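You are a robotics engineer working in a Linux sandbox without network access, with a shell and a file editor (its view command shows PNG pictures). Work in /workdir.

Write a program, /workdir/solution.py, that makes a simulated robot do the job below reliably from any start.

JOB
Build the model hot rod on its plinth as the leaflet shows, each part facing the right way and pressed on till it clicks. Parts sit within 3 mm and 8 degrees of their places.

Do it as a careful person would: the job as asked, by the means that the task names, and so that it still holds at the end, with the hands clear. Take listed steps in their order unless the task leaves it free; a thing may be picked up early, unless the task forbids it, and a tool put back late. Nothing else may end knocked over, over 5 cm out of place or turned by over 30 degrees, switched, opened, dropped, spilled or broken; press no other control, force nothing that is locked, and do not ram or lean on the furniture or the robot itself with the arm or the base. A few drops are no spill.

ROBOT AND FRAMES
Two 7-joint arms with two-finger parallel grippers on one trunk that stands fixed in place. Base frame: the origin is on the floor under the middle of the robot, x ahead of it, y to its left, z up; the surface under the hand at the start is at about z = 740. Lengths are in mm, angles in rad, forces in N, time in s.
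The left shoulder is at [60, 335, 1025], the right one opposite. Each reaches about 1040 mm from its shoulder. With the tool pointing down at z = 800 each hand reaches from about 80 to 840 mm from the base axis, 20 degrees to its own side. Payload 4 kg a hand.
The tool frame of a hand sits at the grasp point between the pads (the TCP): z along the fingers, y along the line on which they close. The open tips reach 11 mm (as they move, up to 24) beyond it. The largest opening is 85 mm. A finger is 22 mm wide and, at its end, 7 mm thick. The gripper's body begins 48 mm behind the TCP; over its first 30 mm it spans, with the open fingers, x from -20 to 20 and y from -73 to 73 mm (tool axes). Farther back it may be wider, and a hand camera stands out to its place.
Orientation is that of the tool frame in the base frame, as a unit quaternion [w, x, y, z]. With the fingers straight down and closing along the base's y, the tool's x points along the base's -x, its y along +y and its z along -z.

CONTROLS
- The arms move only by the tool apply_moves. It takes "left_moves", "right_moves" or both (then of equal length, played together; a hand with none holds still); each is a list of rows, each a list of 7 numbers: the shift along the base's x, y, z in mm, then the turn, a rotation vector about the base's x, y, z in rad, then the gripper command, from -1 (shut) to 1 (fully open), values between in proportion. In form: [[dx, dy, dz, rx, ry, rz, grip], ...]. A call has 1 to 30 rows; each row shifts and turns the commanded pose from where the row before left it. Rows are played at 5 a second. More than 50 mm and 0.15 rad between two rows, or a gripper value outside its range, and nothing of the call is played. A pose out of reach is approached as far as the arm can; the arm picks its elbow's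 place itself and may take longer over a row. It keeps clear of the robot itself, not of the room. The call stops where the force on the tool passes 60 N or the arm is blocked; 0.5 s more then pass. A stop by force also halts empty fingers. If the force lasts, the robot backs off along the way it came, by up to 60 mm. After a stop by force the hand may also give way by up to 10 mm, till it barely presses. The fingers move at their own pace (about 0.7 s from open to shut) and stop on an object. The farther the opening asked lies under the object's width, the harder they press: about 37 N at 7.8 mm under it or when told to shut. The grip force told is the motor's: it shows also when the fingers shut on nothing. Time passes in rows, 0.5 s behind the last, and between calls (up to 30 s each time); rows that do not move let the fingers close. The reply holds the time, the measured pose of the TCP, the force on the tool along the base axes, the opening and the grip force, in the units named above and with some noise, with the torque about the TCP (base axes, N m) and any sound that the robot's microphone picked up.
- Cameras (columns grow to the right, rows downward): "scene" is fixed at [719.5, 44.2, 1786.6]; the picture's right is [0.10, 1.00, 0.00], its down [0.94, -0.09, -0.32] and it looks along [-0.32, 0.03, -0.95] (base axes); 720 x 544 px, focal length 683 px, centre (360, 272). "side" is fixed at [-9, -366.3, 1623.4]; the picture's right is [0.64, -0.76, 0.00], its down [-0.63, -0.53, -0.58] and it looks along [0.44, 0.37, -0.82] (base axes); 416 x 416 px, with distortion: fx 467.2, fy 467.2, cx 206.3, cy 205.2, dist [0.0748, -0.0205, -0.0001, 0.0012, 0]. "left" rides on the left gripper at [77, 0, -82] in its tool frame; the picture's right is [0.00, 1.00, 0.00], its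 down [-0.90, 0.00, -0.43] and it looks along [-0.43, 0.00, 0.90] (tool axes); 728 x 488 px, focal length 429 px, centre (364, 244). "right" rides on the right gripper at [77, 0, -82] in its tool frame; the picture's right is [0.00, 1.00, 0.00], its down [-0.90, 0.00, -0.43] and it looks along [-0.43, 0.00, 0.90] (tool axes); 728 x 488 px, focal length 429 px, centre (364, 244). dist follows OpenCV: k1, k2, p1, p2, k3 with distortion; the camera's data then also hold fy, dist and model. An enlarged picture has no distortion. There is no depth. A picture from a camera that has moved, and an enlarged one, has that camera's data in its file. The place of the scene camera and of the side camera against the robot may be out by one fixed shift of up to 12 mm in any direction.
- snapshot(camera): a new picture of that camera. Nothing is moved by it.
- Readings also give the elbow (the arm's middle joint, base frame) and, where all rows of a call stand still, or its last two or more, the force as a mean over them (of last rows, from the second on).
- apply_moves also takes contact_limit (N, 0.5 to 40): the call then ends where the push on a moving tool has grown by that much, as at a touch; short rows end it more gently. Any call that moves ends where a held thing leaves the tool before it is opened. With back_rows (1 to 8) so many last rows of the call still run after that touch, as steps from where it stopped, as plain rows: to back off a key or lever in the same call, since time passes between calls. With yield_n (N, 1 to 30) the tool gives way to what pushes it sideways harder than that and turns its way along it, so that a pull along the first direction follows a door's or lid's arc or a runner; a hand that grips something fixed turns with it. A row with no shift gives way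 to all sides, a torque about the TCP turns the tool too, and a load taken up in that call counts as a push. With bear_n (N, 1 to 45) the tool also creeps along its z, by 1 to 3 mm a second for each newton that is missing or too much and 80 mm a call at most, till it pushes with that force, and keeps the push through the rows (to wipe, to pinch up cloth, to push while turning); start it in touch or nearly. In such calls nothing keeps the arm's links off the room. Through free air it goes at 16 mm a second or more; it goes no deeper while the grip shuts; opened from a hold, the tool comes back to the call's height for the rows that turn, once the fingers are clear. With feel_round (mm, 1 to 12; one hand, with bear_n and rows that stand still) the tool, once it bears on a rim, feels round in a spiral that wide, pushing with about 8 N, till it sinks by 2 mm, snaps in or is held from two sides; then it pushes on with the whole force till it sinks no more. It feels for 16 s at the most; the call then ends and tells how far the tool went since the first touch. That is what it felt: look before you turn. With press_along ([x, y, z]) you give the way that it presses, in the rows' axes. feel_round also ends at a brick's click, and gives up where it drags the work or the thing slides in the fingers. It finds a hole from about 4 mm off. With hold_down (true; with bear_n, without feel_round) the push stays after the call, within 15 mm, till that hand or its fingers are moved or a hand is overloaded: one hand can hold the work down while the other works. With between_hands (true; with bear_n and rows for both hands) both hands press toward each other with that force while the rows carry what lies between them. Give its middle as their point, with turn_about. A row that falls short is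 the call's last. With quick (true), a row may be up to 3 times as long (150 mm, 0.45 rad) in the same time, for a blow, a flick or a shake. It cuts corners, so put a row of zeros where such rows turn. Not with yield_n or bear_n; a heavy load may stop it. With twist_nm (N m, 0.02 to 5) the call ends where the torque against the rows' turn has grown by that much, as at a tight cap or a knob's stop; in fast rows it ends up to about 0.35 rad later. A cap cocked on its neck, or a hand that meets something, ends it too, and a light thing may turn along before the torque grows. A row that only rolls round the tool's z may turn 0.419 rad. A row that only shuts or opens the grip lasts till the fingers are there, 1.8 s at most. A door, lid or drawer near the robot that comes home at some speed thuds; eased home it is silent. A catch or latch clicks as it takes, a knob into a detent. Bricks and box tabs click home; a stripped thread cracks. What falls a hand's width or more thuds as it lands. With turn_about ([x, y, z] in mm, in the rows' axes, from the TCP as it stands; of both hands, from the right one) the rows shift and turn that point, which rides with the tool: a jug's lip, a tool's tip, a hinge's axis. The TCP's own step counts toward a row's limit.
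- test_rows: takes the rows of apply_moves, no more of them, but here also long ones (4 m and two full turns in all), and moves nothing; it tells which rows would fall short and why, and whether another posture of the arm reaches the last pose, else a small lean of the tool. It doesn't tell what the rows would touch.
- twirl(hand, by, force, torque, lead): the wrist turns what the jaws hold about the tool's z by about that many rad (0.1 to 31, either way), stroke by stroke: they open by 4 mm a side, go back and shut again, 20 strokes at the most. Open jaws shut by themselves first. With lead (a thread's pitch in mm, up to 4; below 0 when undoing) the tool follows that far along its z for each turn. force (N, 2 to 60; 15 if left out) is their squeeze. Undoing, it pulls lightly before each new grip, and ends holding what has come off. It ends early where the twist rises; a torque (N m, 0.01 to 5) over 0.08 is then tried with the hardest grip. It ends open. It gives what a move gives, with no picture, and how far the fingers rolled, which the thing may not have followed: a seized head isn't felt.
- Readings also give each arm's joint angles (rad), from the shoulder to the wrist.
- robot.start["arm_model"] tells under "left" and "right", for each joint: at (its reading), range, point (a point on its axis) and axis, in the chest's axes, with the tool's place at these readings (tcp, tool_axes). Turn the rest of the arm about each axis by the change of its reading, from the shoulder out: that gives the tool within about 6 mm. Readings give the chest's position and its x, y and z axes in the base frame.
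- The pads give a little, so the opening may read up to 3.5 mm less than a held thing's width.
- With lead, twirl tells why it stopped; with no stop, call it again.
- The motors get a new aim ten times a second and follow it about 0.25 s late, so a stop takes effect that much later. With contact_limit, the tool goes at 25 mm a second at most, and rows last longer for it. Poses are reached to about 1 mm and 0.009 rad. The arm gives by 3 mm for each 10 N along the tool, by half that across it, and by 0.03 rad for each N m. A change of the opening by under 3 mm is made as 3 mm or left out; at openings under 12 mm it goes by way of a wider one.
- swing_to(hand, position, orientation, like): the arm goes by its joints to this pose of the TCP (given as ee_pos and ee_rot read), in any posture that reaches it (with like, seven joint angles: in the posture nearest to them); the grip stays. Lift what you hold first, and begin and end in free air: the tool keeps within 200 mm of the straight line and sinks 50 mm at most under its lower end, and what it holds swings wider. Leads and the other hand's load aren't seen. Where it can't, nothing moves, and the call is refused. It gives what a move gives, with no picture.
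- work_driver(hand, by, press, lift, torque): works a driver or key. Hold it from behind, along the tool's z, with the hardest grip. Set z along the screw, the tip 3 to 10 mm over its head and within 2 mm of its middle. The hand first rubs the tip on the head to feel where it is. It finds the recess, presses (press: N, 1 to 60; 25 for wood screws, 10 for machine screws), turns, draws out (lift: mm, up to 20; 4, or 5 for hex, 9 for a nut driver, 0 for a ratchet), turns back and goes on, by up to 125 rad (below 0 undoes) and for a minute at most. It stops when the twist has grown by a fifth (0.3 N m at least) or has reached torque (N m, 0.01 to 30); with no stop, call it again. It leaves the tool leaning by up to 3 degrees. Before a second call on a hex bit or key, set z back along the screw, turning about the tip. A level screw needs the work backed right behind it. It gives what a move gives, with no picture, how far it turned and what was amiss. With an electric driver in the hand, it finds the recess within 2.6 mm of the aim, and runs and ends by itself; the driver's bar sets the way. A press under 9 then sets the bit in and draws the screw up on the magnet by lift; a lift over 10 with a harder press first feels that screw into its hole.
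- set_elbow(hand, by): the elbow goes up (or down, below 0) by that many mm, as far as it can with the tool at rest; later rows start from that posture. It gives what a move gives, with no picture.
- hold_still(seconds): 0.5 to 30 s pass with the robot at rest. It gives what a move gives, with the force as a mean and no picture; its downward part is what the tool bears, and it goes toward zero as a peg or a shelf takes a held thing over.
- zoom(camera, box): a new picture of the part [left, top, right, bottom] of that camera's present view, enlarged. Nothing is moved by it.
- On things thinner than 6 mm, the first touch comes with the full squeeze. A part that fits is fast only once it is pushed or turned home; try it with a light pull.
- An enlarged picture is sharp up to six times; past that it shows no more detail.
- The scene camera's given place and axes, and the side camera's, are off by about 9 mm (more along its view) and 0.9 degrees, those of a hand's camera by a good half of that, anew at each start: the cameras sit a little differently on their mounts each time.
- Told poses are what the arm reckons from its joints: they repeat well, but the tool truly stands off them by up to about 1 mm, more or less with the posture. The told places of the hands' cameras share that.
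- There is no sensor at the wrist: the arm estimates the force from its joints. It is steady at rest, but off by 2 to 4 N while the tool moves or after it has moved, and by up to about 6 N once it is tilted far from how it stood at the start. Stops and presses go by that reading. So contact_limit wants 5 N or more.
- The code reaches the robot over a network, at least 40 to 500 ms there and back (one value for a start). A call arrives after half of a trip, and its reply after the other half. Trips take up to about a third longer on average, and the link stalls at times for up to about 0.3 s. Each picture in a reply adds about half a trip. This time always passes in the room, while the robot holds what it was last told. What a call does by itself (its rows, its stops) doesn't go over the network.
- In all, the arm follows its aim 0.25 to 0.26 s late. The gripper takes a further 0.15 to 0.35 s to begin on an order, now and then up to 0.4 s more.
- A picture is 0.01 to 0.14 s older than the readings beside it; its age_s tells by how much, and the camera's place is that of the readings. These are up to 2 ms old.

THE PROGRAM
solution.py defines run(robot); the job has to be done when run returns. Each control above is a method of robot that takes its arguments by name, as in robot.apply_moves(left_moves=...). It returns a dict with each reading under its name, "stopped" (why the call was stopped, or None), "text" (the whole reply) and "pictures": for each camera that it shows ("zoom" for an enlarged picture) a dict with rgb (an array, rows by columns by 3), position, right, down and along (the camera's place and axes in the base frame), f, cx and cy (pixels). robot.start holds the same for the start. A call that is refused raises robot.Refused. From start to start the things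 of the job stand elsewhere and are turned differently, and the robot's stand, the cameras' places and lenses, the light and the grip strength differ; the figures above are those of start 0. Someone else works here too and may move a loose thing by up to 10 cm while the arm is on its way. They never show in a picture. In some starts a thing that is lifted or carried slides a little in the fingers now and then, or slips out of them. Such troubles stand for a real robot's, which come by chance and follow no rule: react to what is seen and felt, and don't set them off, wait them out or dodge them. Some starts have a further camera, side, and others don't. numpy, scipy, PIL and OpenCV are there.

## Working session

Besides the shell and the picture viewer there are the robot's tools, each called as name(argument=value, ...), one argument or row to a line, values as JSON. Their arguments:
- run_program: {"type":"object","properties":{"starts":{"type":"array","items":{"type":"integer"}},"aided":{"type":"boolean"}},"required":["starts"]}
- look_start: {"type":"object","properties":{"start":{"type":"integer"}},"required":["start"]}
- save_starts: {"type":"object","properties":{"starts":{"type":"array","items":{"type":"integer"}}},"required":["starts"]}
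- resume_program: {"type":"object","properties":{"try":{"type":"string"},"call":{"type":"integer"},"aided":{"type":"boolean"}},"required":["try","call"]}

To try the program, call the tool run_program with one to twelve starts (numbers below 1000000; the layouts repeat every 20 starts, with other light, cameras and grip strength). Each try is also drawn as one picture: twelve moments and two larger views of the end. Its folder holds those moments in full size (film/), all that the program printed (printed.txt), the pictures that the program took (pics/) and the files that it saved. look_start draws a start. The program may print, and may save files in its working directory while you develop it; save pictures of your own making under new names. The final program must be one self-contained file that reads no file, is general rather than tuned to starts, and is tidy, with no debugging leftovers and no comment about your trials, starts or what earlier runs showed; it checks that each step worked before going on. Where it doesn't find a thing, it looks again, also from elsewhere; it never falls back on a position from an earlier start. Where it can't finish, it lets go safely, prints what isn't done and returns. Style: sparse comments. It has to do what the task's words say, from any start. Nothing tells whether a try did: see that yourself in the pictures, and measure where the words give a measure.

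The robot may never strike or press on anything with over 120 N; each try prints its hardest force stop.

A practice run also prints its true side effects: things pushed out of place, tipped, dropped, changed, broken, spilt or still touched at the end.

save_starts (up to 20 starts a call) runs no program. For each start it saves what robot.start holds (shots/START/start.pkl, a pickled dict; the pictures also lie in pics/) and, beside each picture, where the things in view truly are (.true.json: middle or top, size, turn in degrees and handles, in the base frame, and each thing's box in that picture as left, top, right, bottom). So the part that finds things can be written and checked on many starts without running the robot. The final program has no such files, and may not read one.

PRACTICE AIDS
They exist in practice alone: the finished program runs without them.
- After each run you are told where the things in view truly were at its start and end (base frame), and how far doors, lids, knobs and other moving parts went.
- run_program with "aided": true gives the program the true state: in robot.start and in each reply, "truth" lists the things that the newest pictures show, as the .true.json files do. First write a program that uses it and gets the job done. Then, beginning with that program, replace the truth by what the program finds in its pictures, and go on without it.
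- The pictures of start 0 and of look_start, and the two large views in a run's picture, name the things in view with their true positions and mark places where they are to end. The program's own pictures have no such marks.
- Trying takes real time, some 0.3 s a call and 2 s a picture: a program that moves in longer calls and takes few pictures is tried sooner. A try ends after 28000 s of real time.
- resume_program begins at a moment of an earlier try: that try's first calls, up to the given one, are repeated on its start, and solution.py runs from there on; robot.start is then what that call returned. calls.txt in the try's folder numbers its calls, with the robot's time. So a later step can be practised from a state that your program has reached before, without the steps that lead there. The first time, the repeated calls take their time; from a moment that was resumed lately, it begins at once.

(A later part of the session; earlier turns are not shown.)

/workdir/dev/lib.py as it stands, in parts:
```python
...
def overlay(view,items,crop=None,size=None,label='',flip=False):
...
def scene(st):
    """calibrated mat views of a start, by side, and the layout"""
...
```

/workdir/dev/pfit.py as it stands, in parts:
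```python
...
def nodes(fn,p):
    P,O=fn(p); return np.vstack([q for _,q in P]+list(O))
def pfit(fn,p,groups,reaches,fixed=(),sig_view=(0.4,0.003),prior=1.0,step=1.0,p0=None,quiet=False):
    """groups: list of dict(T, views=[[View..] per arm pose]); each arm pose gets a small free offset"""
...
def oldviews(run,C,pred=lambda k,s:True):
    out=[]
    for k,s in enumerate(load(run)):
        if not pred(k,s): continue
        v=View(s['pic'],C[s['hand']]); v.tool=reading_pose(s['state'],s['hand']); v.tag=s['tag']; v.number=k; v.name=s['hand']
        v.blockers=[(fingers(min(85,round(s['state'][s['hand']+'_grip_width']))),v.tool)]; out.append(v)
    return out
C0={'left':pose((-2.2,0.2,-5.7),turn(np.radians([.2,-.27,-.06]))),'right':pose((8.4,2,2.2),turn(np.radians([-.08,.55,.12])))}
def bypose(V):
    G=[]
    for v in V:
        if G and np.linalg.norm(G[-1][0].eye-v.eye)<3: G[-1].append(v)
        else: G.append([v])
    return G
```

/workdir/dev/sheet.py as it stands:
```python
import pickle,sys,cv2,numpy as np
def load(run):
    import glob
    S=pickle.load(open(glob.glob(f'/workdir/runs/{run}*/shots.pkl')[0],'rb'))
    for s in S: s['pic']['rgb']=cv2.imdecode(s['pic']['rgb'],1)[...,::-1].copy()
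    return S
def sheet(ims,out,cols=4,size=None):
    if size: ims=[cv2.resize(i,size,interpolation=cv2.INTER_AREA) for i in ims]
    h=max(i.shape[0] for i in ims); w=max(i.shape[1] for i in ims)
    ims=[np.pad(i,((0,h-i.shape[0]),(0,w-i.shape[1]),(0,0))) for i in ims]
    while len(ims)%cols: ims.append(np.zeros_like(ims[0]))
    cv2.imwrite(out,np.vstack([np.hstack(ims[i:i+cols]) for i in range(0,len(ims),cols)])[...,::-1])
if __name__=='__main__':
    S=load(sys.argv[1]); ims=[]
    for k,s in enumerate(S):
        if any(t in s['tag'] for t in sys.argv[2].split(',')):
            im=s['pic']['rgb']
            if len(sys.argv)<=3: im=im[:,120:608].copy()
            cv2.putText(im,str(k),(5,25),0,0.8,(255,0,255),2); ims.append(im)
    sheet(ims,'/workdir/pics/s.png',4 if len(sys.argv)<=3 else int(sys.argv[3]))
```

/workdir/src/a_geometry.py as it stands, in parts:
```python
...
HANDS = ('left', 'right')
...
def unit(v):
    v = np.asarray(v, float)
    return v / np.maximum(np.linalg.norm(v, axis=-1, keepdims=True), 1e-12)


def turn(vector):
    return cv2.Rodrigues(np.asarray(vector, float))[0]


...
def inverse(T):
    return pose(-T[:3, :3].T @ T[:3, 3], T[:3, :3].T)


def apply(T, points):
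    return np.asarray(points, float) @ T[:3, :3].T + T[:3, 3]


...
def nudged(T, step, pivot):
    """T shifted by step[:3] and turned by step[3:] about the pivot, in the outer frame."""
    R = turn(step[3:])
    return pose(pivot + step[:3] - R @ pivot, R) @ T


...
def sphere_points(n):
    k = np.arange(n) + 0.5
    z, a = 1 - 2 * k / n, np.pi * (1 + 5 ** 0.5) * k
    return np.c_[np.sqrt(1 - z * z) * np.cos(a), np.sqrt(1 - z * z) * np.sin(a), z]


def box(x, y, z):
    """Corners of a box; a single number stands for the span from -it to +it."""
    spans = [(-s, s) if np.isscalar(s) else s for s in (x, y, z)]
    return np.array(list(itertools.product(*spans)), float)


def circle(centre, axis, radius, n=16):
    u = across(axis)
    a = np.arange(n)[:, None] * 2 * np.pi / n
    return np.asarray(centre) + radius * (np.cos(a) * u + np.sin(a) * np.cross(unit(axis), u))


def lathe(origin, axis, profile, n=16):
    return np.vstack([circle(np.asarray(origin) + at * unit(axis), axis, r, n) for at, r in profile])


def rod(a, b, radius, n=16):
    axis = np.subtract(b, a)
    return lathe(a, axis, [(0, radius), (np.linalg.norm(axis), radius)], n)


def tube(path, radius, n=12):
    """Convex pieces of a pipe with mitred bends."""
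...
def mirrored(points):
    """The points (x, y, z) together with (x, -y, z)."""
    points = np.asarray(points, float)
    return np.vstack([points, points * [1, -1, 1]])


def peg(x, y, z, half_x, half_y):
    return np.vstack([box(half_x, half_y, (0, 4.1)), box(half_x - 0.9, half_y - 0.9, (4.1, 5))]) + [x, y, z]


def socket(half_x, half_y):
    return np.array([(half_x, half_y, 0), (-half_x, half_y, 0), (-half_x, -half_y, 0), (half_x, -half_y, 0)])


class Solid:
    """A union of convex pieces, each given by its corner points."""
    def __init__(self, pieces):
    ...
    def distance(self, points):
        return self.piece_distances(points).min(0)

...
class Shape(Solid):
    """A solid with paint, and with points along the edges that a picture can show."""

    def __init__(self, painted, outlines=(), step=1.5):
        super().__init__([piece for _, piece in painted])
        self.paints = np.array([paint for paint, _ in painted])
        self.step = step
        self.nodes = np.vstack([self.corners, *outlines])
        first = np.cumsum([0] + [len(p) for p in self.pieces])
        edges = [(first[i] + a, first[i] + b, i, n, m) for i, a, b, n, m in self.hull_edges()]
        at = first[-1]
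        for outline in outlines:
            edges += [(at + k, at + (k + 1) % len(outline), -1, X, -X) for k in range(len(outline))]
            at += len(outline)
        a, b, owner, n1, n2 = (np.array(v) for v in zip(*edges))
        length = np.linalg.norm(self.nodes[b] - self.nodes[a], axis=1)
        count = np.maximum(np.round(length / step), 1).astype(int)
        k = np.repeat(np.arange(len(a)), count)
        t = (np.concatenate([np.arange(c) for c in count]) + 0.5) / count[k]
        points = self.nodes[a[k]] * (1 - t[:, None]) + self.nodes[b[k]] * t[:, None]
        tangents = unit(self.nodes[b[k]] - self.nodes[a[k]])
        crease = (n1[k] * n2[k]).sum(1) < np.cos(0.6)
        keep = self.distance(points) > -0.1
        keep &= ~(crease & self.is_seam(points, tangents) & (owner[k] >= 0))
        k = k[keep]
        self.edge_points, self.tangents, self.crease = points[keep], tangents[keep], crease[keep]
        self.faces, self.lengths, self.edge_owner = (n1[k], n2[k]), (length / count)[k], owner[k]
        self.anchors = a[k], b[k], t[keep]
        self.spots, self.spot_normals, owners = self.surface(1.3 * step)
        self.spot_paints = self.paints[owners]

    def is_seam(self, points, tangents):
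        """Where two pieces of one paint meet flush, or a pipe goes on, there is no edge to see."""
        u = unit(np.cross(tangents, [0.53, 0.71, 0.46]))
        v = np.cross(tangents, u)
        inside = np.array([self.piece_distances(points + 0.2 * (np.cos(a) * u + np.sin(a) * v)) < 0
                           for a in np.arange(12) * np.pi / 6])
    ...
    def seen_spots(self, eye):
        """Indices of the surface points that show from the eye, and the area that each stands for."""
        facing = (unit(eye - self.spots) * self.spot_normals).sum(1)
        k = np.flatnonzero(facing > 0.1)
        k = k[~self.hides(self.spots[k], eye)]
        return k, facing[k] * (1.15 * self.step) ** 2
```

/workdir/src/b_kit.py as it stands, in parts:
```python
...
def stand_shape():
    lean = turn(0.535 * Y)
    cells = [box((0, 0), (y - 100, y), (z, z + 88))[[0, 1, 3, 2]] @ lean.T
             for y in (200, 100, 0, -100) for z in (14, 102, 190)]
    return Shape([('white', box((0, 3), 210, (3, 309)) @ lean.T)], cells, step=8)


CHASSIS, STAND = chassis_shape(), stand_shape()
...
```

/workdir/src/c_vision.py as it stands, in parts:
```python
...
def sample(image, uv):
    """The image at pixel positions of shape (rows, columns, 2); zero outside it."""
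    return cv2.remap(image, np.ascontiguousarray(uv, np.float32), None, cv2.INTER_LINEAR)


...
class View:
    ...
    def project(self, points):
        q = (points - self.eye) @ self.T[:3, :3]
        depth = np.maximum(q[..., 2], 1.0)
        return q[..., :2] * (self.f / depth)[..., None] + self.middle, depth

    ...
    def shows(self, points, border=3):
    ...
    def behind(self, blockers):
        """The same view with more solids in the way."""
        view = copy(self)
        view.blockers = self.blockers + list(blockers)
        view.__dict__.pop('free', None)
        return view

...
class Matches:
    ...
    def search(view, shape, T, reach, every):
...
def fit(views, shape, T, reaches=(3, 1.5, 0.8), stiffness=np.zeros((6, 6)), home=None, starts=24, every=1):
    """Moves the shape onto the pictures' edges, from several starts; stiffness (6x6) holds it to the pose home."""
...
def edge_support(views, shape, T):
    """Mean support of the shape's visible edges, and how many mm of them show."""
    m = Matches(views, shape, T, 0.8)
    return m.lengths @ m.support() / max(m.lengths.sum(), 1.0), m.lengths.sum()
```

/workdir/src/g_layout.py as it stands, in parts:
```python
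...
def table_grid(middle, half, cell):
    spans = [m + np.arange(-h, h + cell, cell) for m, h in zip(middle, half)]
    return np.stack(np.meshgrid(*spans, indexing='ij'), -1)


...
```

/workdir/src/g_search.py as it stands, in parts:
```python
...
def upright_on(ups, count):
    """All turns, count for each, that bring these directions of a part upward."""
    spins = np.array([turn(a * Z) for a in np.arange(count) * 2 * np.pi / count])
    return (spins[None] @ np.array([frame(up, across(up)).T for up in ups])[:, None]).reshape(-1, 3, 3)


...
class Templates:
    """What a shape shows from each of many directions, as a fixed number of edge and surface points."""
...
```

View /workdir/pics/s.png

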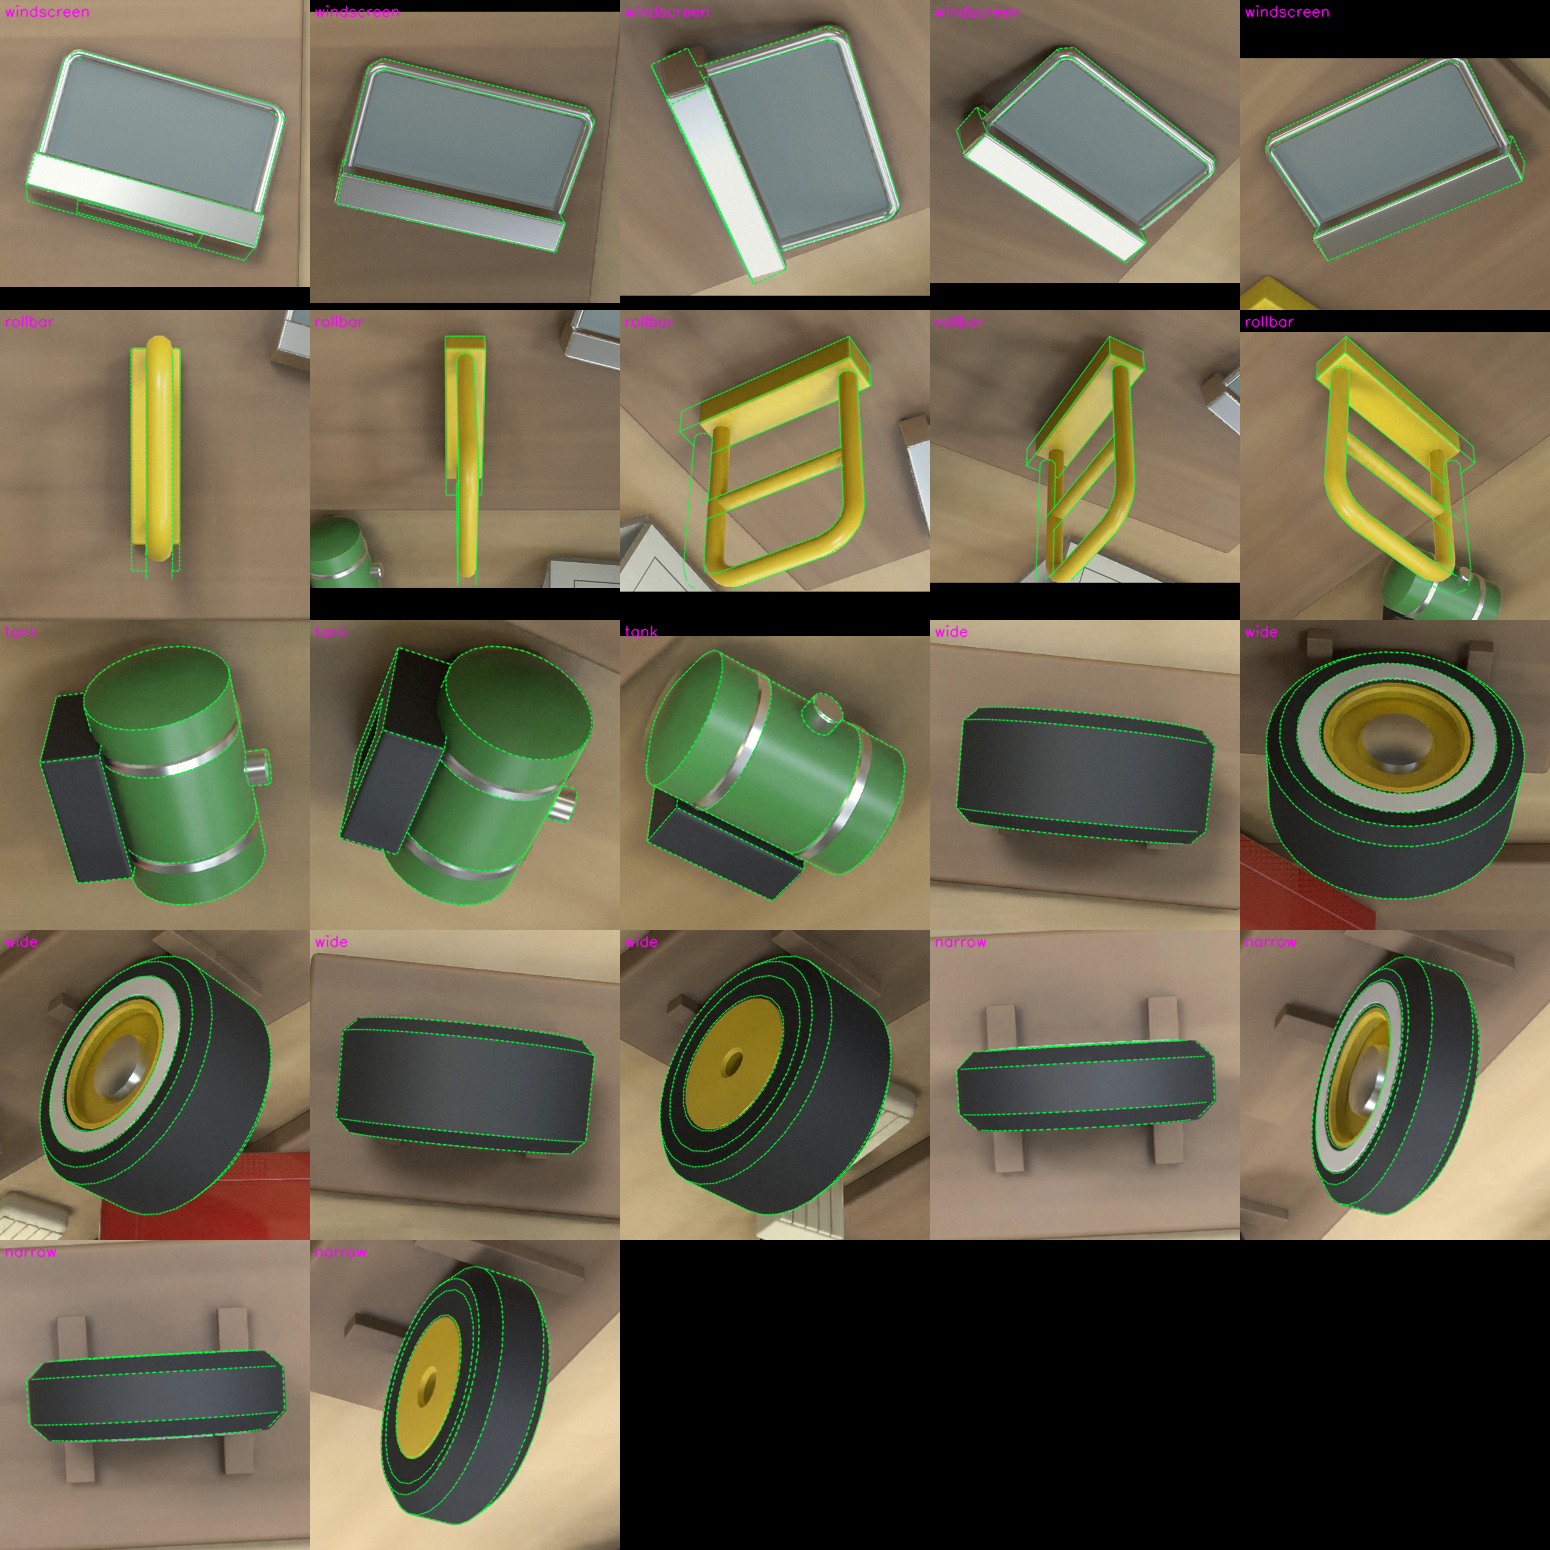

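```bash
cd /workdir; cat > /tmp/p3.py <<'E'
import sys; sys.path.insert(0,'/workdir/dev')
from lib import *
ims=[]
for st in (0,1,2,4,6,7):
    c=scene(st)
    for h in HANDS:
        V=c.views[h]
        print(st,h,len(V),[int(v.f) for v in V])
        if V: ims.append(V[min(1,len(V)-1)].rgb)
sheet(ims,'/workdir/pics/s.png',3,(600,402))
E
python3 /tmp/p3.py
```

```text
0 left 3 [1143, 1143, 1143]
0 right 3 [1143, 1143, 1143]
1 left 4 [857, 857, 857, 857]
1 right 1 [857]
2 left 4 [857, 857, 857, 857]
2 right 4 [857, 857, 857, 857]
4 left 4 [1143, 1143, 1143, 1143]
4 right 4 [857, 857, 857, 857]
6 left 3 [1143, 1143, 1143]
6 right 3 [1143, 1143, 1143]
7 left 4 [857, 857, 857, 857]
7 right 4 [857, 857, 857, 857]
```

View /workdir/pics/s.png

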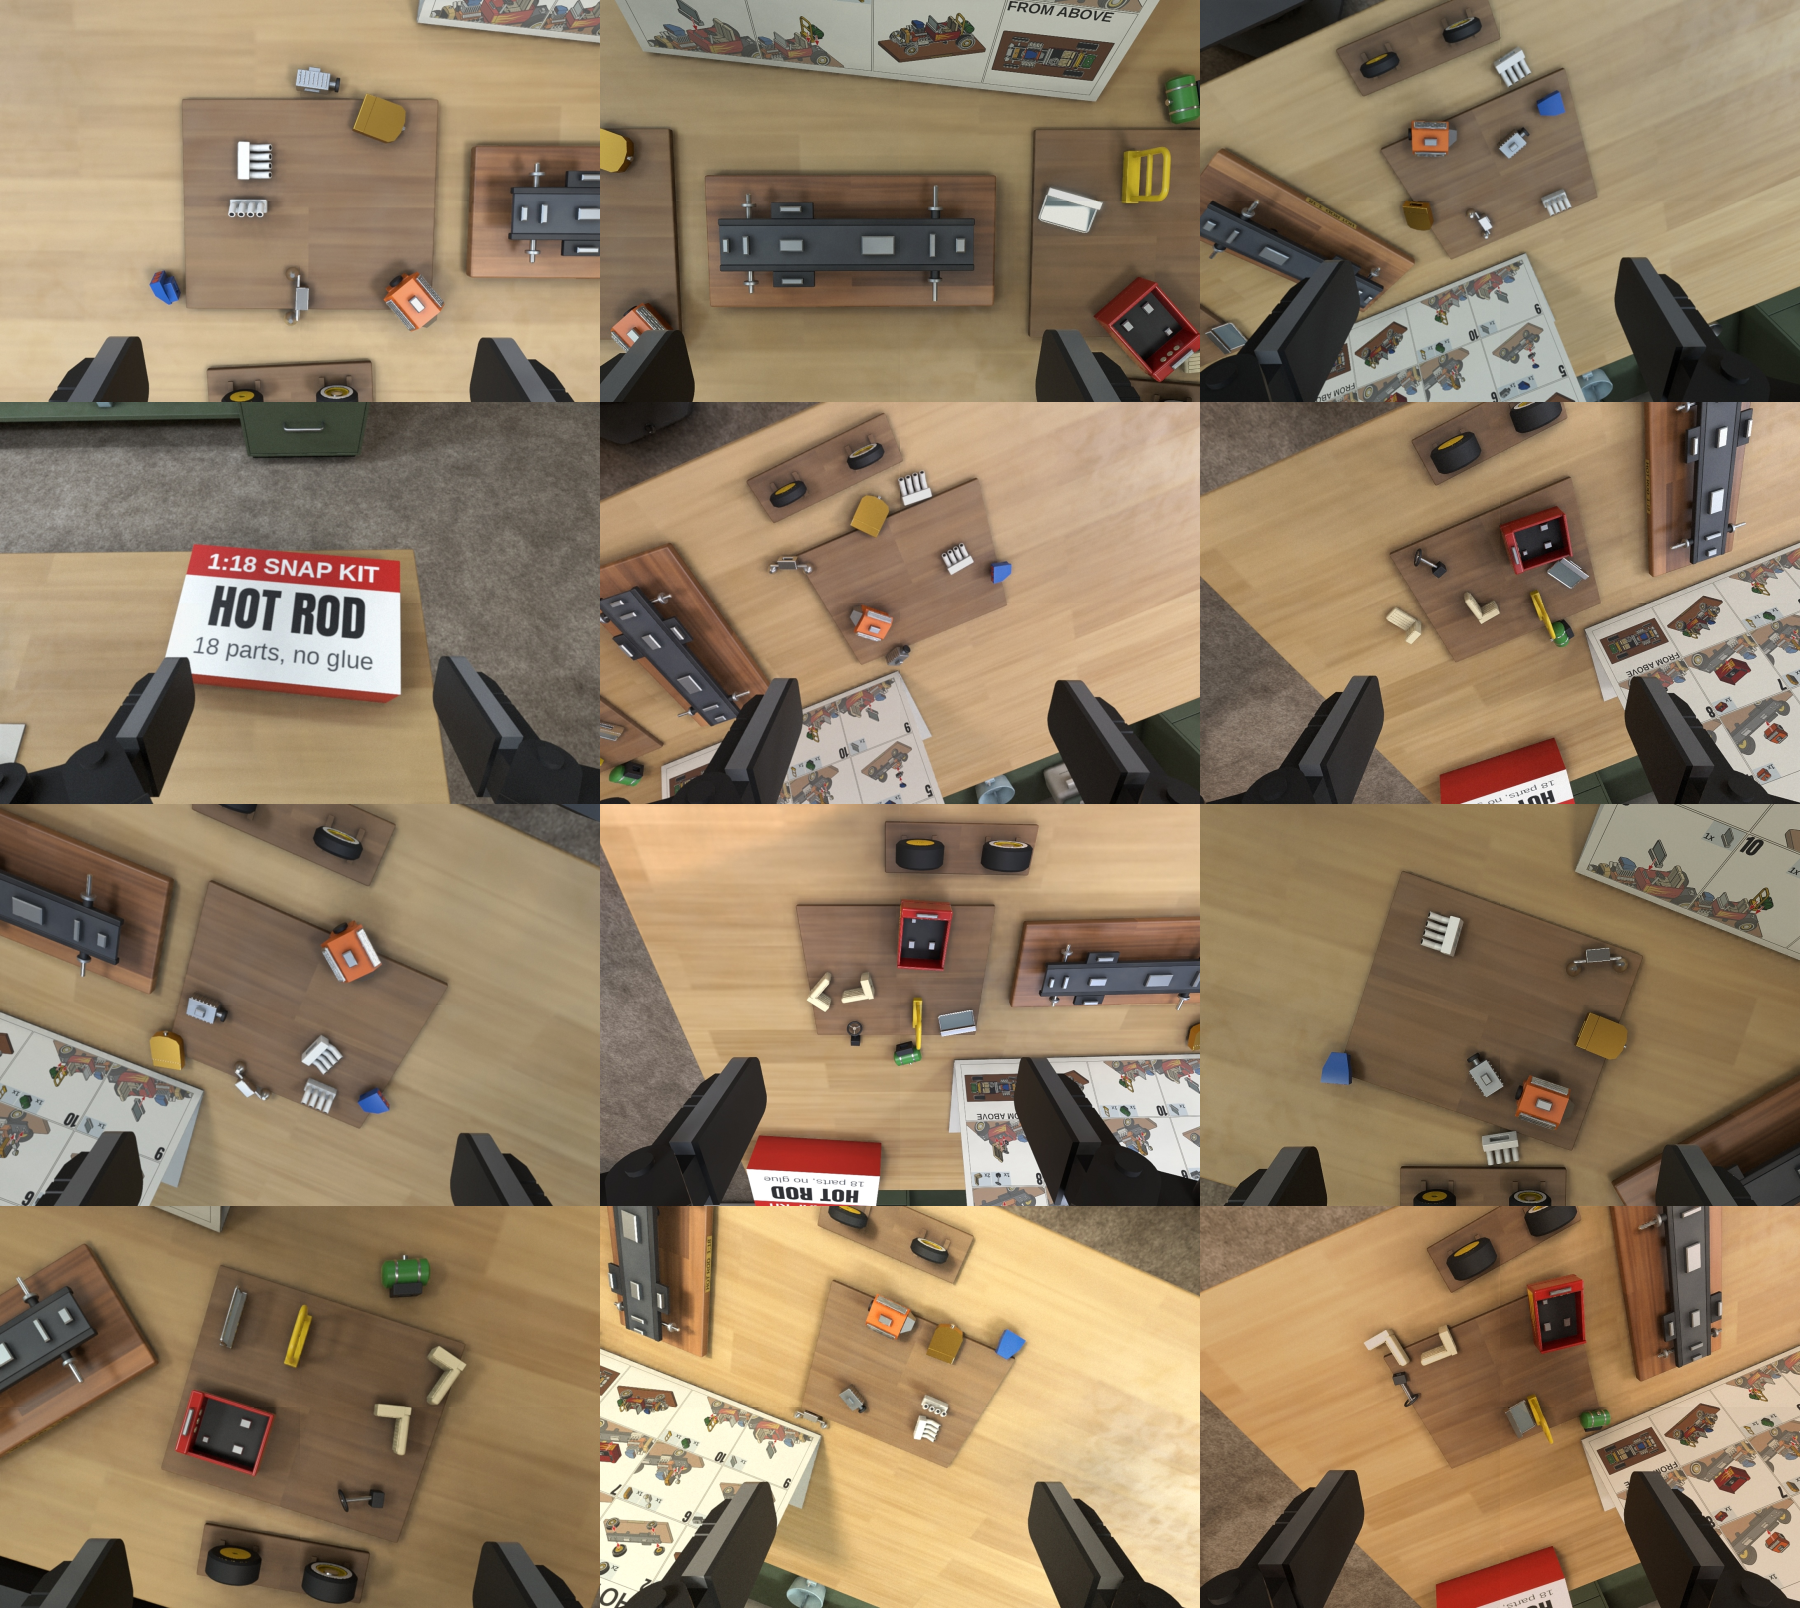

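```bash
cd /workdir; python3 - <<'E'
import re
s=open('src/a_geometry.py').read()
s=s.replace('''def socket(half_x, half_y):
    return np.array([(half_x, half_y, 0), (-half_x, half_y, 0), (-half_x, -half_y, 0), (half_x, -half_y, 0)])
''','''def panel(x, y, z):
    """The corners, in order, of a box that is flat in one of its spans."""
    corners = box(x, y, z)
    flat = np.ptp(corners, axis=0).argmin()
    return corners.reshape(2, 2, 2, 3).take(0, flat).reshape(4, 3)[[0, 1, 3, 2]]


def socket(half_x, half_y):
    return 'any', panel(half_x, half_y, 0)
''')
s=s.replace('''    def __init__(self, painted, outlines=(), step=1.5):
        super().__init__([piece for _, piece in painted])
        self.paints = np.array([paint for paint, _ in painted])
        self.step = step
''','''    def __init__(self, painted, decals=(), step=1.5):
        super().__init__([piece for _, piece in painted])
        self.paints = np.array([paint for paint, _ in painted], object)
        self.step = step
        outlines = [outline for _, outline in decals]
''')
s=s.replace('''        self.spot_paints = self.paints[owners]
''','''        self.spot_paints = self.paints[owners]
        for paint, outline in decals:
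            if paint:
                normal = unit(np.cross(outline[1] - outline[0], outline[2] - outline[0]))
                slab = Solid([np.vstack([outline - 0.3 * normal, outline + 0.3 * normal])])
                self.spot_paints[slab.distance(self.spots) < 0] = paint
''')
open('src/a_geometry.py','w').write(s)
s=open('src/b_kit.py').read()
s=s.replace('''    cells = [box((0, 0), (y - 100, y), (z, z + 88))[[0, 1, 3, 2]] @ lean.T
             for y in (200, 100, 0, -100) for z in (14, 102, 190)]''','''    cells = [(None, panel(0, (y - 100, y), (z, z + 88)) @ lean.T) for y in (200, 100, 0, -100) for z in (14, 102, 190)]''')
open('src/b_kit.py','w').write(s)
E
cat > src/b_parts.py <<'E'


def wheel_model(radius, width):
    """The hole is at z = 0, the whitewall at z = width."""
    tyre = lathe((0, 0, 0), Z, [(0, radius - 2.6), (2.6, radius), (width - 2.6, radius), (width, radius - 2.6)], 32)
    inner = [('yellow', circle((0, 0, 0), Z, 0.59 * radius, 24)), ('any', circle((0, 0, 0), Z, 2.6, 12))]
    outer = [(paint, circle((0, 0, width), Z, share * radius, 24)) for paint, share in (('white', 0.78), ('hub', 0.59))]
    return [('black', tyre)], inner + outer


def engine_model():
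    length, waist, knee, top = 20.1, 12.2, 13.3, 29.9
    vee = mirrored([(x, y, z) for x in (-length, length) for y, z in ((waist, knee), (20.0, 23.6), (12.5, top))])
    bell = mirrored([(x, y, z) for x, y, span in ((length, 11.3, (1.4, 22.6)), (31.1, 6.2, (2.5, 12.6))) for z in span])
    cover = box(17.5, 3.6, 1.2) @ turn(-0.79 * X).T + [0, 16.6, 27.9]
    pulley = lathe((0, 0, 11.5), X, [(x, 7.0) for x in (-24.4, -21.1)])
    return [('orange', box(length, waist, (0, knee))), ('orange', vee), ('steel', bell), ('black', pulley),
            ('steel', cover), ('steel', cover * [1, -1, 1]), ('steel', peg(0, 0, top, 7.0, 4.0))], [socket(10.3, 5.3)]


def blower_model():
    length, width, top, shaft, belt = 14.7, 9.7, 14.7, 8.0, -20.9
    ribs = [(None, panel((x - 0.5, x + 0.5), (y, y), (2.0, 13.0))) for x in np.arange(-3, 4) * 4.0 for y in (width, -width)]
    return [('steel', box(length, width, (0, top))), ('steel', peg(0, 0, top, 6.0, 3.0)),
            ('steel', rod((-length, 0, shaft), (belt, 0, shaft), 2.9)),
            ('black', rod((-24.2, 0, shaft), (belt, 0, shaft), 6.4))], [socket(7.3, 4.4)] + ribs


def scoop_model():
    foot, front, rear, wide, slim = 7.5, -16.1, 12.0, 13.0, 7.3
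    hood = mirrored([(front, wide, foot), (front, wide, 17.8), (-2.8, 11.9, 17.3), (rear, slim, 10.7), (rear, slim, foot)])
    holes = [('red', circle((front, y * 7.9, 13.0), X, 3.6, 12)) for y in (-1, 0, 1)]
    return [('blue', box(9.8, 7.7, (0, foot))), ('blue', hood)], [socket(6.3, 3.3)] + holes


def radiator_model():
    depth, width, top = 5.9, 16.9, 41.6
    shell = mirrored([(x, y, z) for x in (-depth, depth) for y, z in ((width, 0), (width, 33.6), (14.1, 38.6), (5.0, top))])
    grille = 'grille', panel((-depth, -depth), 13.0, (8.0, 36.0))
    return [('brass', shell), ('steel', rod((0, 0, top), (0, 0, 44.3), 2.4))], [socket(2.8, 8.4), grille]


def lamps_model():
    spread, bar = 22.0, np.array([0.5, 0, 10.1])
    lamp = lathe((0, spread, 15.8), X, [(-5.0, 6.9), (-2.1, 6.7), (2.4, 5.3), (5.8, 2.0)])
    return [('steel', box(5.7, 10.7, (0, 11.6))), ('steel', rod(bar - spread * Y, bar + spread * Y, 1.3, 10)),
            ('any', lamp), ('any', lamp * [1, -1, 1])], [socket(2.9, 6.3)]


def exhaust_model():
    """The pipes bend toward -y."""
    top, root, bore = 9.5, 1.0, 3.1
    path = np.array([(0, root, top), (0, root, 18.9), (0, -6.9, 29.1)])
    places = (np.arange(4)[:, None] - 3 / 2) * 8.4 * X
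    pipes = [('white', piece + at) for piece in tube(path, bore, 10) for at in places]
    mouths = [('black', circle(path[2] + at, path[2] - path[1], 2.3, 10)) for at in places]
    return [('white', box(16.9, 5.9, (0, top)))] + pipes, [socket(9.3, 2.8)] + mouths


def body_model():
    front, dash, back, rear, inner, outer, floor, dash_top = -37.5, -24.9, 35.5, 38.0, 25.5, 28.7, 8.7, 30.4
    wall, seat = box((dash, back), (inner, outer), (floor, 28.1)), peg(15.4, 12.6, floor, 5.0, 4.0)
    pieces = [('red', piece) for piece in (
        box((front, rear), outer, (0, floor)), box((front, dash), outer, (floor, dash_top)),
        box((back, rear), outer, (floor, 34.0)), wall, wall * [1, -1, 1])]
    pieces += [('steel', piece) for piece in (
        seat, seat * [1, -1, 1], peg(-16.0, -12.6, floor, 3.0, 3.0), peg(-32.0, 0, dash_top, 2.5, 12.4))]
    return pieces, [socket(14.3, 8.3), ('black', panel((dash, back), inner, (floor, floor)))]


def seat_model():
    width, joint, depth = 10.7, 11.7, 3.7
    lean, heel = turn(0.05 * Y).T, np.array([13.3, 0, 6.6])
    return [('cream', piece) for piece in (
        box((-12.5, joint), width, (0, 10.5)), box((joint, 17.0), width, (0, 6.9)),
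        box(depth, width, (0, 36.5)) @ lean + heel,
        box((-depth - 1.2, -depth), 9.9, (4.0, 33.6)) @ lean + heel)], [socket(5.3, 4.3)]


def column_model():
    top, hub = 10.2, np.array([5.5, 0, 37.0])
    ring = circle(hub, turn(0.36 * Y) @ Z, 10.2, 12)
    rim = tube(np.vstack([ring[-1:], ring, ring[:2]]), 1.3, 12)[1:-1]
    return [('black', box(7.2, 6.6, (0, top))), ('steel', rod((0, 0, top), hub, 1.8, 10))] + [
        ('black', piece) for piece in rim], [socket(3.3, 3.3)]


def windscreen_model():
    foot, width, height, corner = 7.2, 24.2, 25.4, 1.8
    side = np.array([(0, width, 0), (0, width, height - corner), (0, width - corner, height)])
    upper = [('glass', box(1 / 2, width - 1 / 2, (0, height - 1 / 2)))]
    upper += [('steel', piece) for piece in tube(np.vstack([side, side[::-1] * [1, -1, 1]]), 1.2)]
    lean, root = turn(0.21 * Y).T, np.array([0.2, 0, foot])
    return [('steel', box(5.9, 25.3, (0, foot)))] + [(paint, piece @ lean + root) for paint, piece in upper], [socket(2.8, 12.8)]


def roll_bar_model():
    foot, width, height, bend, rung = 8.1, 20.0, 61.6, 9.0, 35.6
    side = np.array([(0, width, foot)] + [(0, width - bend * (1 - np.cos(a)), height - bend * (1 - np.sin(a)))
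                                          for a in np.radians([0, 30, 60, 90])])
    hoop = tube(np.vstack([side, side[::-1] * [1, -1, 1]]), 2.6)
    return [('yellow', piece) for piece in (
        box(6.0, 24.0, (0, foot)), rod((0, -width, rung), (0, width, rung), 2.2, 12), *hoop)], [socket(2.8, 10.3)]


def tank_model():
    axis, radius = 19.3, 12.0
    drum = mirrored(lathe((0, 0, axis), Y, [(17.9, radius), (20.4, 6.2)], 24))
    bands = [(None, circle((0, side * 8.8, axis), Y, radius + 1 / 20, 24)) for side in (1, -1)]
    return [('black', box(9.6, 12.7, (0, 9.8))), ('green', drum),
            ('steel', rod((0, 0, axis + radius), (0, 0, 34.7), 2.9))], [socket(4.3, 6.3)] + bands
E
cat > dev/tune.py <<'E'
"""fit the float literals of a model function in src/b_parts.py"""
from lib import *
import re
import pfit as _pf
def source(name):
    s=open('/workdir/src/b_parts.py').read()
    return re.search(r'def %s_model\(.*?(?=\n\n\ndef |\Z)'%name,s,re.S).group(0)
FL=re.compile(r'(?<![\w.])\d+\.\d+')
def param_model(name):
    src=source(name); vals=[m.group(0) for m in FL.finditer(src)]; it=iter(range(999))
    code=FL.sub(lambda m:'_P[%d]'%next(it),src); G=dict(globals()); exec(code,G)
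    scale=[0.04 if len(v.split('.')[1])>1 else 1 for v in vals]
    keys=[f'{i}:{v}' for i,v in enumerate(vals)]
    def fn(p):
        G['_P']=[p.setdefault(k,float(v)/s)*s for k,v,s in zip(keys,vals,scale)]
        return G[name+'_model']()
    fn.__name__=name
    def write(p):
        it=iter(range(999))
        def rep(m):
            i=next(it); return ('%.2f' if scale[i]<1 else '%.1f')%(p[keys[i]]*scale[i])
        new=FL.sub(rep,src); s=open('/workdir/src/b_parts.py').read(); open('/workdir/src/b_parts.py','w').write(s.replace(src,new))
    return fn,write
E
sed -i 's/P,O=fn(p); return np.vstack(\[q for _,q in P\]+list(O))/P,O=fn(p); return np.vstack([q for _,q in P]+[q for _,q in O])/; s#^exec(open(.*models.py.*##' dev/pfit.py
cat > dev/p2.py <<'E'
import sys; sys.path.insert(0,'/workdir/dev')
from pfit import *
from tune import param_model
V=oldviews('004',C0)+oldviews('005',C0,lambda k,s:64<=k<=76)
I=pickle.load(open('/workdir/dev/init0.pkl','rb'))
names=sys.argv[1].split(',')
ims=[]
for name in names:
    fn,write=param_model(name); p={}; sh=Shape(*fn(p)); tp=Templates(sh); G=[]
    for n,T,idx in I:
        if n!=name.replace('_',''): continue
        vs=[V[i] for i in idx]
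        C=tp.search(vs,apply(T,sh.centre)[:2],upright_on(sphere_points(250),36),(740,748),6)
        C=[fit(vs,sh,T,(3,1.5,0.8)) for s,T in C]; S=[edge_support(vs,sh,T)[0] for T in C]; print(np.round(S,2))
        G.append(dict(T=C[np.argmax(S)],views=bypose(vs)))
    sh=pfit(fn,p,G,(2,2,1.5,1,0.8,0.6),prior=0.5)
    for g in G:
        for j,vs in enumerate(g['views']):
            for v in vs[:1]: ims.append(overlay(v,[(sh,nudged(g['T'],g['off'][j],apply(g['T'],sh.centre)))],1.2,310,name))
sheet(ims,'/workdir/pics/s.png',5)
E
python3 dev/p2.py column,roll_bar,blower
```

```text
[0.59 0.53 0.6  0.57 0.47 0.41]
column sup 0.72 0:10.2=10.27 1:5.5=4.73? 2:37.0=36.20 3:0.36=10.60? 4:10.2=9.92 5:1.3=1.46 6:7.2=7.19 7:6.6=6.65 8:1.8=1.86 9:3.3=3.30? 10:3.3=3.49?
[0.63 0.63 0.31 0.33 0.26 0.26]
roll_bar sup 0.79 0:8.1=8.16 1:20.0=20.09 2:61.6=61.66 3:9.0=8.65? 4:35.6=35.65 5:2.6=2.55 6:6.0=5.95 7:24.0=23.88 8:2.2=2.22 9:2.8=2.80? 10:10.3=10.30?
[0.68 0.57 0.52 0.61 0.34 0.43]
blower sup 0.75 0:14.7=14.70 1:9.7=9.91 2:14.7=14.60 3:8.0=7.99 4:20.9=20.86 5:0.5=0.38 6:0.5=0.79 7:2.0=2.22 8:13.0=14.59 9:4.0=4.01 10:6.0=6.00? 11:3.0=3.00? 12:2.9=2.89 13:24.2=24.16 14:6.4=6.43 15:7.3=7.35 16:4.4=4.58
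```

View /workdir/pics/s.png

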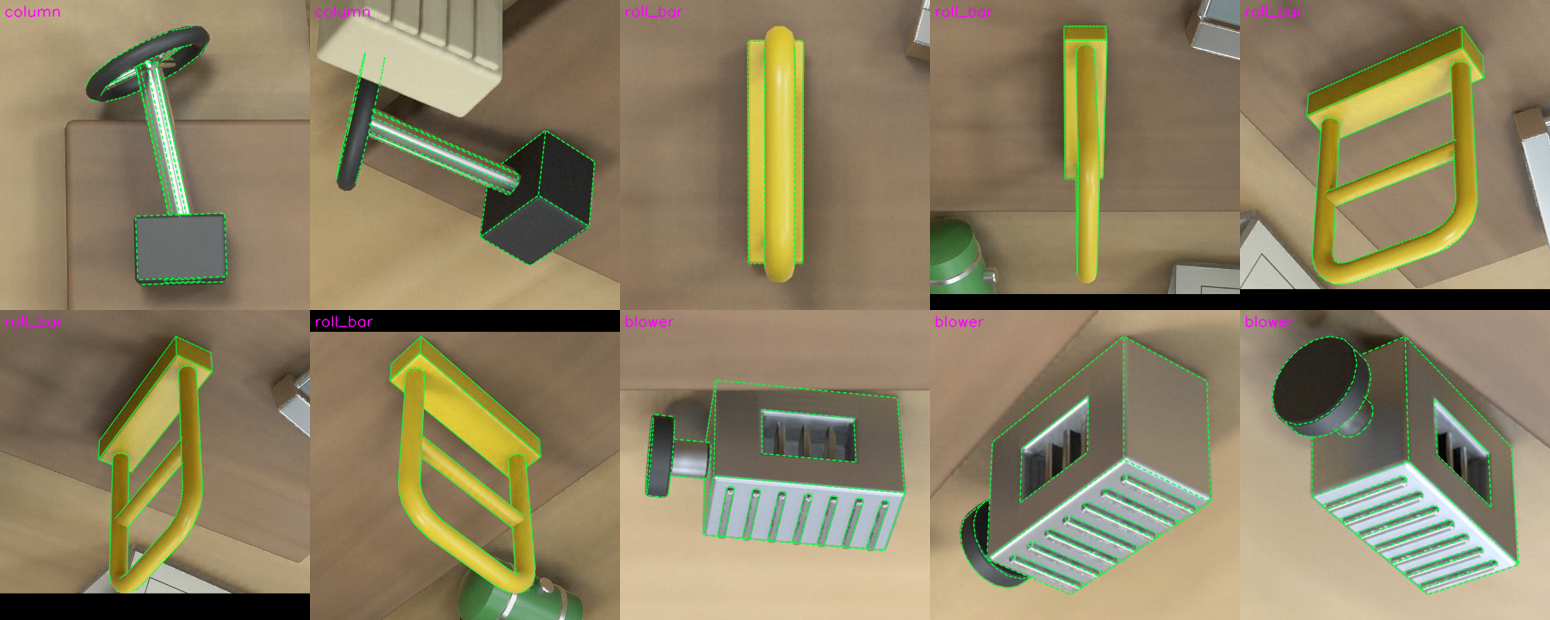

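```bash
cd /workdir; python3 - <<'E'
s=open('src/b_parts.py').read()
s=s.replace("top, hub = 10.2, np.array([5.5, 0, 37.0])","top, hub = 10.2, np.array([4.8, 0, 36.2])").replace("turn(0.36 * Y) @ Z, 10.2, 12","turn(0.42 * Y) @ Z, 10.0, 12").replace("ring[:2]]), 1.3, 12","ring[:2]]), 1.5, 12")
s=s.replace("(x - 0.5, x + 0.5), (y, y), (2.0, 13.0)","(x - 0.6, x + 0.6), (y, y), (2.2, 14.4)").replace("14.7, 9.7, 14.7, 8.0","14.7, 9.9, 14.7, 8.0")
open('src/b_parts.py','w').write(s)
E
cat > dev/p4.py <<'E'
from lib import *
NAMES={'narrow wheel':'narrow','wide wheel':'wide','engine block':'engine','ribbed blower':'blower','air scoop':'scoop','radiator':'radiator','headlamp bar':'lamps','exhaust stack':'exhaust','car body':'body','bucket seat':'seat','steering column':'column'}
SH={n:Shape(*(wheel_model(20,12) if n=='narrow' else wheel_model(25,22) if n=='wide' else globals()[n+'_model']())) for n in list(NAMES.values())+['windscreen','roll_bar','tank']}
TP={n:Templates(s) for n,s in SH.items()}
R=upright_on(sphere_points(250),36)
out={}; ims=[]
for st in (0,1,2,4,6,7):
    c=scene(st); L=[]
    for t in c.truth:
        n=[v for k,v in NAMES.items() if k in t['name']]
        if not n: continue
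        n=n[0]; h='right' if n in('wide','body','seat','column') else 'left'
        vs=[v for v in c.views[h] if v.shows(np.array([t['centre']]),20)[0]]
        if len(vs)<2 or n in('narrow','wide'): continue
        C=TP[n].search(vs,t['centre'][:2],R,(740,748),6)
        C=[fit(vs,SH[n],T,(3,1.5,0.8)) for s,T in C]; S=[edge_support(vs,SH[n],T)[0] for T in C]; T=C[np.argmax(S)]
        L.append((n,h,T)); ims.append(overlay(vs[0],[(SH[n],T)],1.4,150,f'{st} {max(S):.2f} {np.linalg.norm(apply(T,SH[n].centre)-t["centre"]):.1f}'))
    out[st]=L
pickle.dump(out,open('/workdir/dev/lab.pkl','wb')); sheet(ims,'/workdir/pics/s.png',11)
E
cd dev; time python3 p4.py
```

```text
real	0m40.360s
user	1m1.048s
sys	0m1.992s
```

View /workdir/pics/s.png

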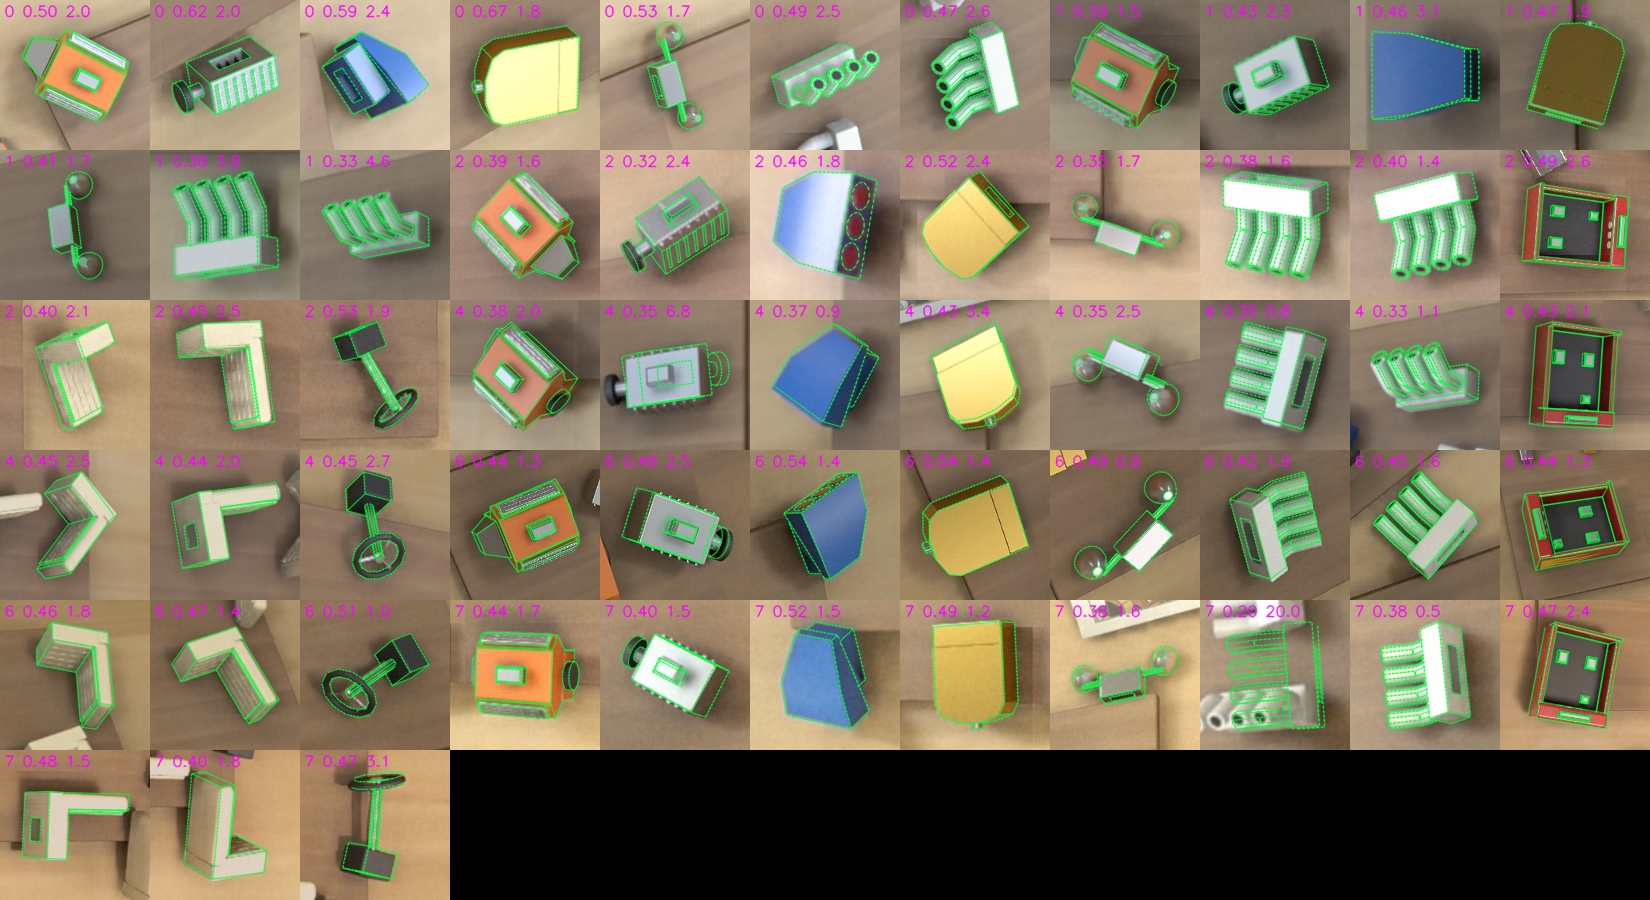

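```bash
cd /workdir/dev; cat > p5.py <<'E'
exec(open('p4.py').read().split("TP={")[0])
from pfit import *
lab=pickle.load(open('lab.pkl','rb'))
D={}
def feat(rgb,ref):
    q=(rgb+4.)/(ref+4.); s=q.sum(-1)
    return np.stack([(q[...,0]-q[...,2])/s,(2*q[...,1]-q[...,0]-q[...,2])/s/2,np.log(s/3)],-1)
for st in (0,1,2,4,6,7):
    c=scene(st)
    for h in HANDS:
        M=c.mats[h]; g=apply(M,np.dstack([table_grid((0,0),(95,115),5),np.full((39,47),8)]).reshape(-1,3))
        tb=apply(M,np.dstack([table_grid((0,0),(130,150),5),np.zeros((53,61))]).reshape(-1,3)); l=apply(inverse(M),tb); tb=tb[(abs(l[:,0])>112)|(abs(l[:,1])>132)]
        refs=[]
        for v in c.views[h]:
            v=v.behind([(CHASSIS,c.plinth),(STAND,c.stand)])
            k=v.shows(g)
            if k.mean()<0.5: continue
            px=sample(v.softened,v.project(g[k])[0][None])[0]; ref=np.median(px,0); refs.append(ref)
            D.setdefault('mat',[]).append(feat(px,ref))
            D.setdefault('table',[]).append(feat(sample(v.softened,v.project(tb[v.shows(tb)])[0][None])[0],ref))
            for n,hh,T in lab[st]:
                if hh!=h: continue
                sh=SH[n]; k,a=sh.seen_spots(apply(inverse(T),v.eye)); k=k[a>0.35*a.max()]; P=apply(T,sh.spots[k]); ok=v.shows(P)
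                if not ok.any(): continue
                f=feat(sample(v.softened,v.project(P[ok])[0][None])[0],ref)
                for p in set(sh.spot_paints[k]): D.setdefault(p,[]).append(f[sh.spot_paints[k][ok]==p])
        print(st,h,[f'{r[0]/r[1]:.2f} {r[2]/r[1]:.2f} {r[1]:.0f}' for r in refs])
im=np.zeros((2,700,700,3),'u1')
for i,(p,L) in enumerate(D.items()):
    f=np.vstack(L); print(p,len(f),np.percentile(f,50,0),np.percentile(f,10,0),np.percentile(f,90,0))
    col=tuple(int(x) for x in cv2.applyColorMap(np.uint8([[i*19]]),cv2.COLORMAP_HSV)[0,0]); f=f[np.random.permutation(len(f))[:1200]]
    for a,b,l in f:
        cv2.circle(im[0],(int(350+a*600),int(350-b*900)),1,col,-1); cv2.circle(im[1],(int(350+a*600),int(350-l*180)),1,col,-1)
    cv2.putText(im[0],p,(5,20+18*i),0,0.6,col,1)
sheet(list(im),'/workdir/pics/s.png',2)
E
python3 p5.py
```

```text
0 left ['1.20 0.82 125', '1.20 0.82 125', '1.24 0.80 110']
0 right ['1.26 0.71 101', '1.22 0.74 91']
1 left ['1.16 0.85 89', '1.17 0.81 104', '1.18 0.79 92', '1.17 0.82 101']
1 right []
2 left ['1.24 0.84 126', '1.27 0.81 116', '1.30 0.79 107', '1.26 0.81 118']
2 right ['1.30 0.76 104', '1.28 0.78 90', '1.26 0.81 118', '1.28 0.79 109']
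4 left ['1.18 0.84 98', '1.21 0.82 102', '1.21 0.82 95', '1.19 0.83 108']
4 right ['1.26 0.80 92', '1.25 0.82 104', '1.25 0.82 111', '1.24 0.83 104']
6 left ['1.25 0.74 81', '1.26 0.72 85', '1.27 0.71 73']
6 right ['1.30 0.70 83', '1.29 0.73 83', '1.25 0.75 75']
7 left ['1.24 0.73 128', '1.26 0.69 140', '1.25 0.69 137', '1.25 0.72 141']
7 right ['1.38 0.66 107', '1.43 0.65 82', '1.38 0.67 112', '1.35 0.69 122']
mat 70383 [-0. -0.  0.] [-0.05 -0.01 -0.26] [0.02 0.   0.12]
table 32292 [-0.    0.02  0.31] [-0.02  0.01  0.09] [0.02 0.02 0.43]
steel 14772 [-0.12 -0.01  0.13] [-0.17 -0.03 -0.43] [ 0.   -0.    0.55]
black 12292 [-0.15 -0.02 -0.62] [-0.17 -0.05 -1.15] [-0.03 -0.01 -0.3 ]
orange 8022 [ 0.21 -0.03  0.06] [ 0.06 -0.04 -0.48] [ 0.31 -0.01  0.23]
any 3013 [-0.04  0.   -0.1 ] [-0.15 -0.01 -0.49] [0.04 0.02 0.3 ]
blue 4871 [-0.41 -0.08  0.15] [-0.48 -0.1  -0.46] [-0.22 -0.05  0.34]
brass 10221 [ 0.19  0.08 -0.19] [ 0.03  0.04 -0.67] [0.27 0.09 0.54]
white 12137 [-0.13 -0.01  0.46] [-0.16 -0.02 -0.06] [-0.08 -0.    0.73]
red 10400 [ 0.31 -0.16 -0.6 ] [ 0.08 -0.28 -1.4 ] [ 0.52 -0.07 -0.01]
cream 8342 [-0.07  0.02  0.5 ] [-0.12 -0.   -0.07] [-0.02  0.02  0.76]
```

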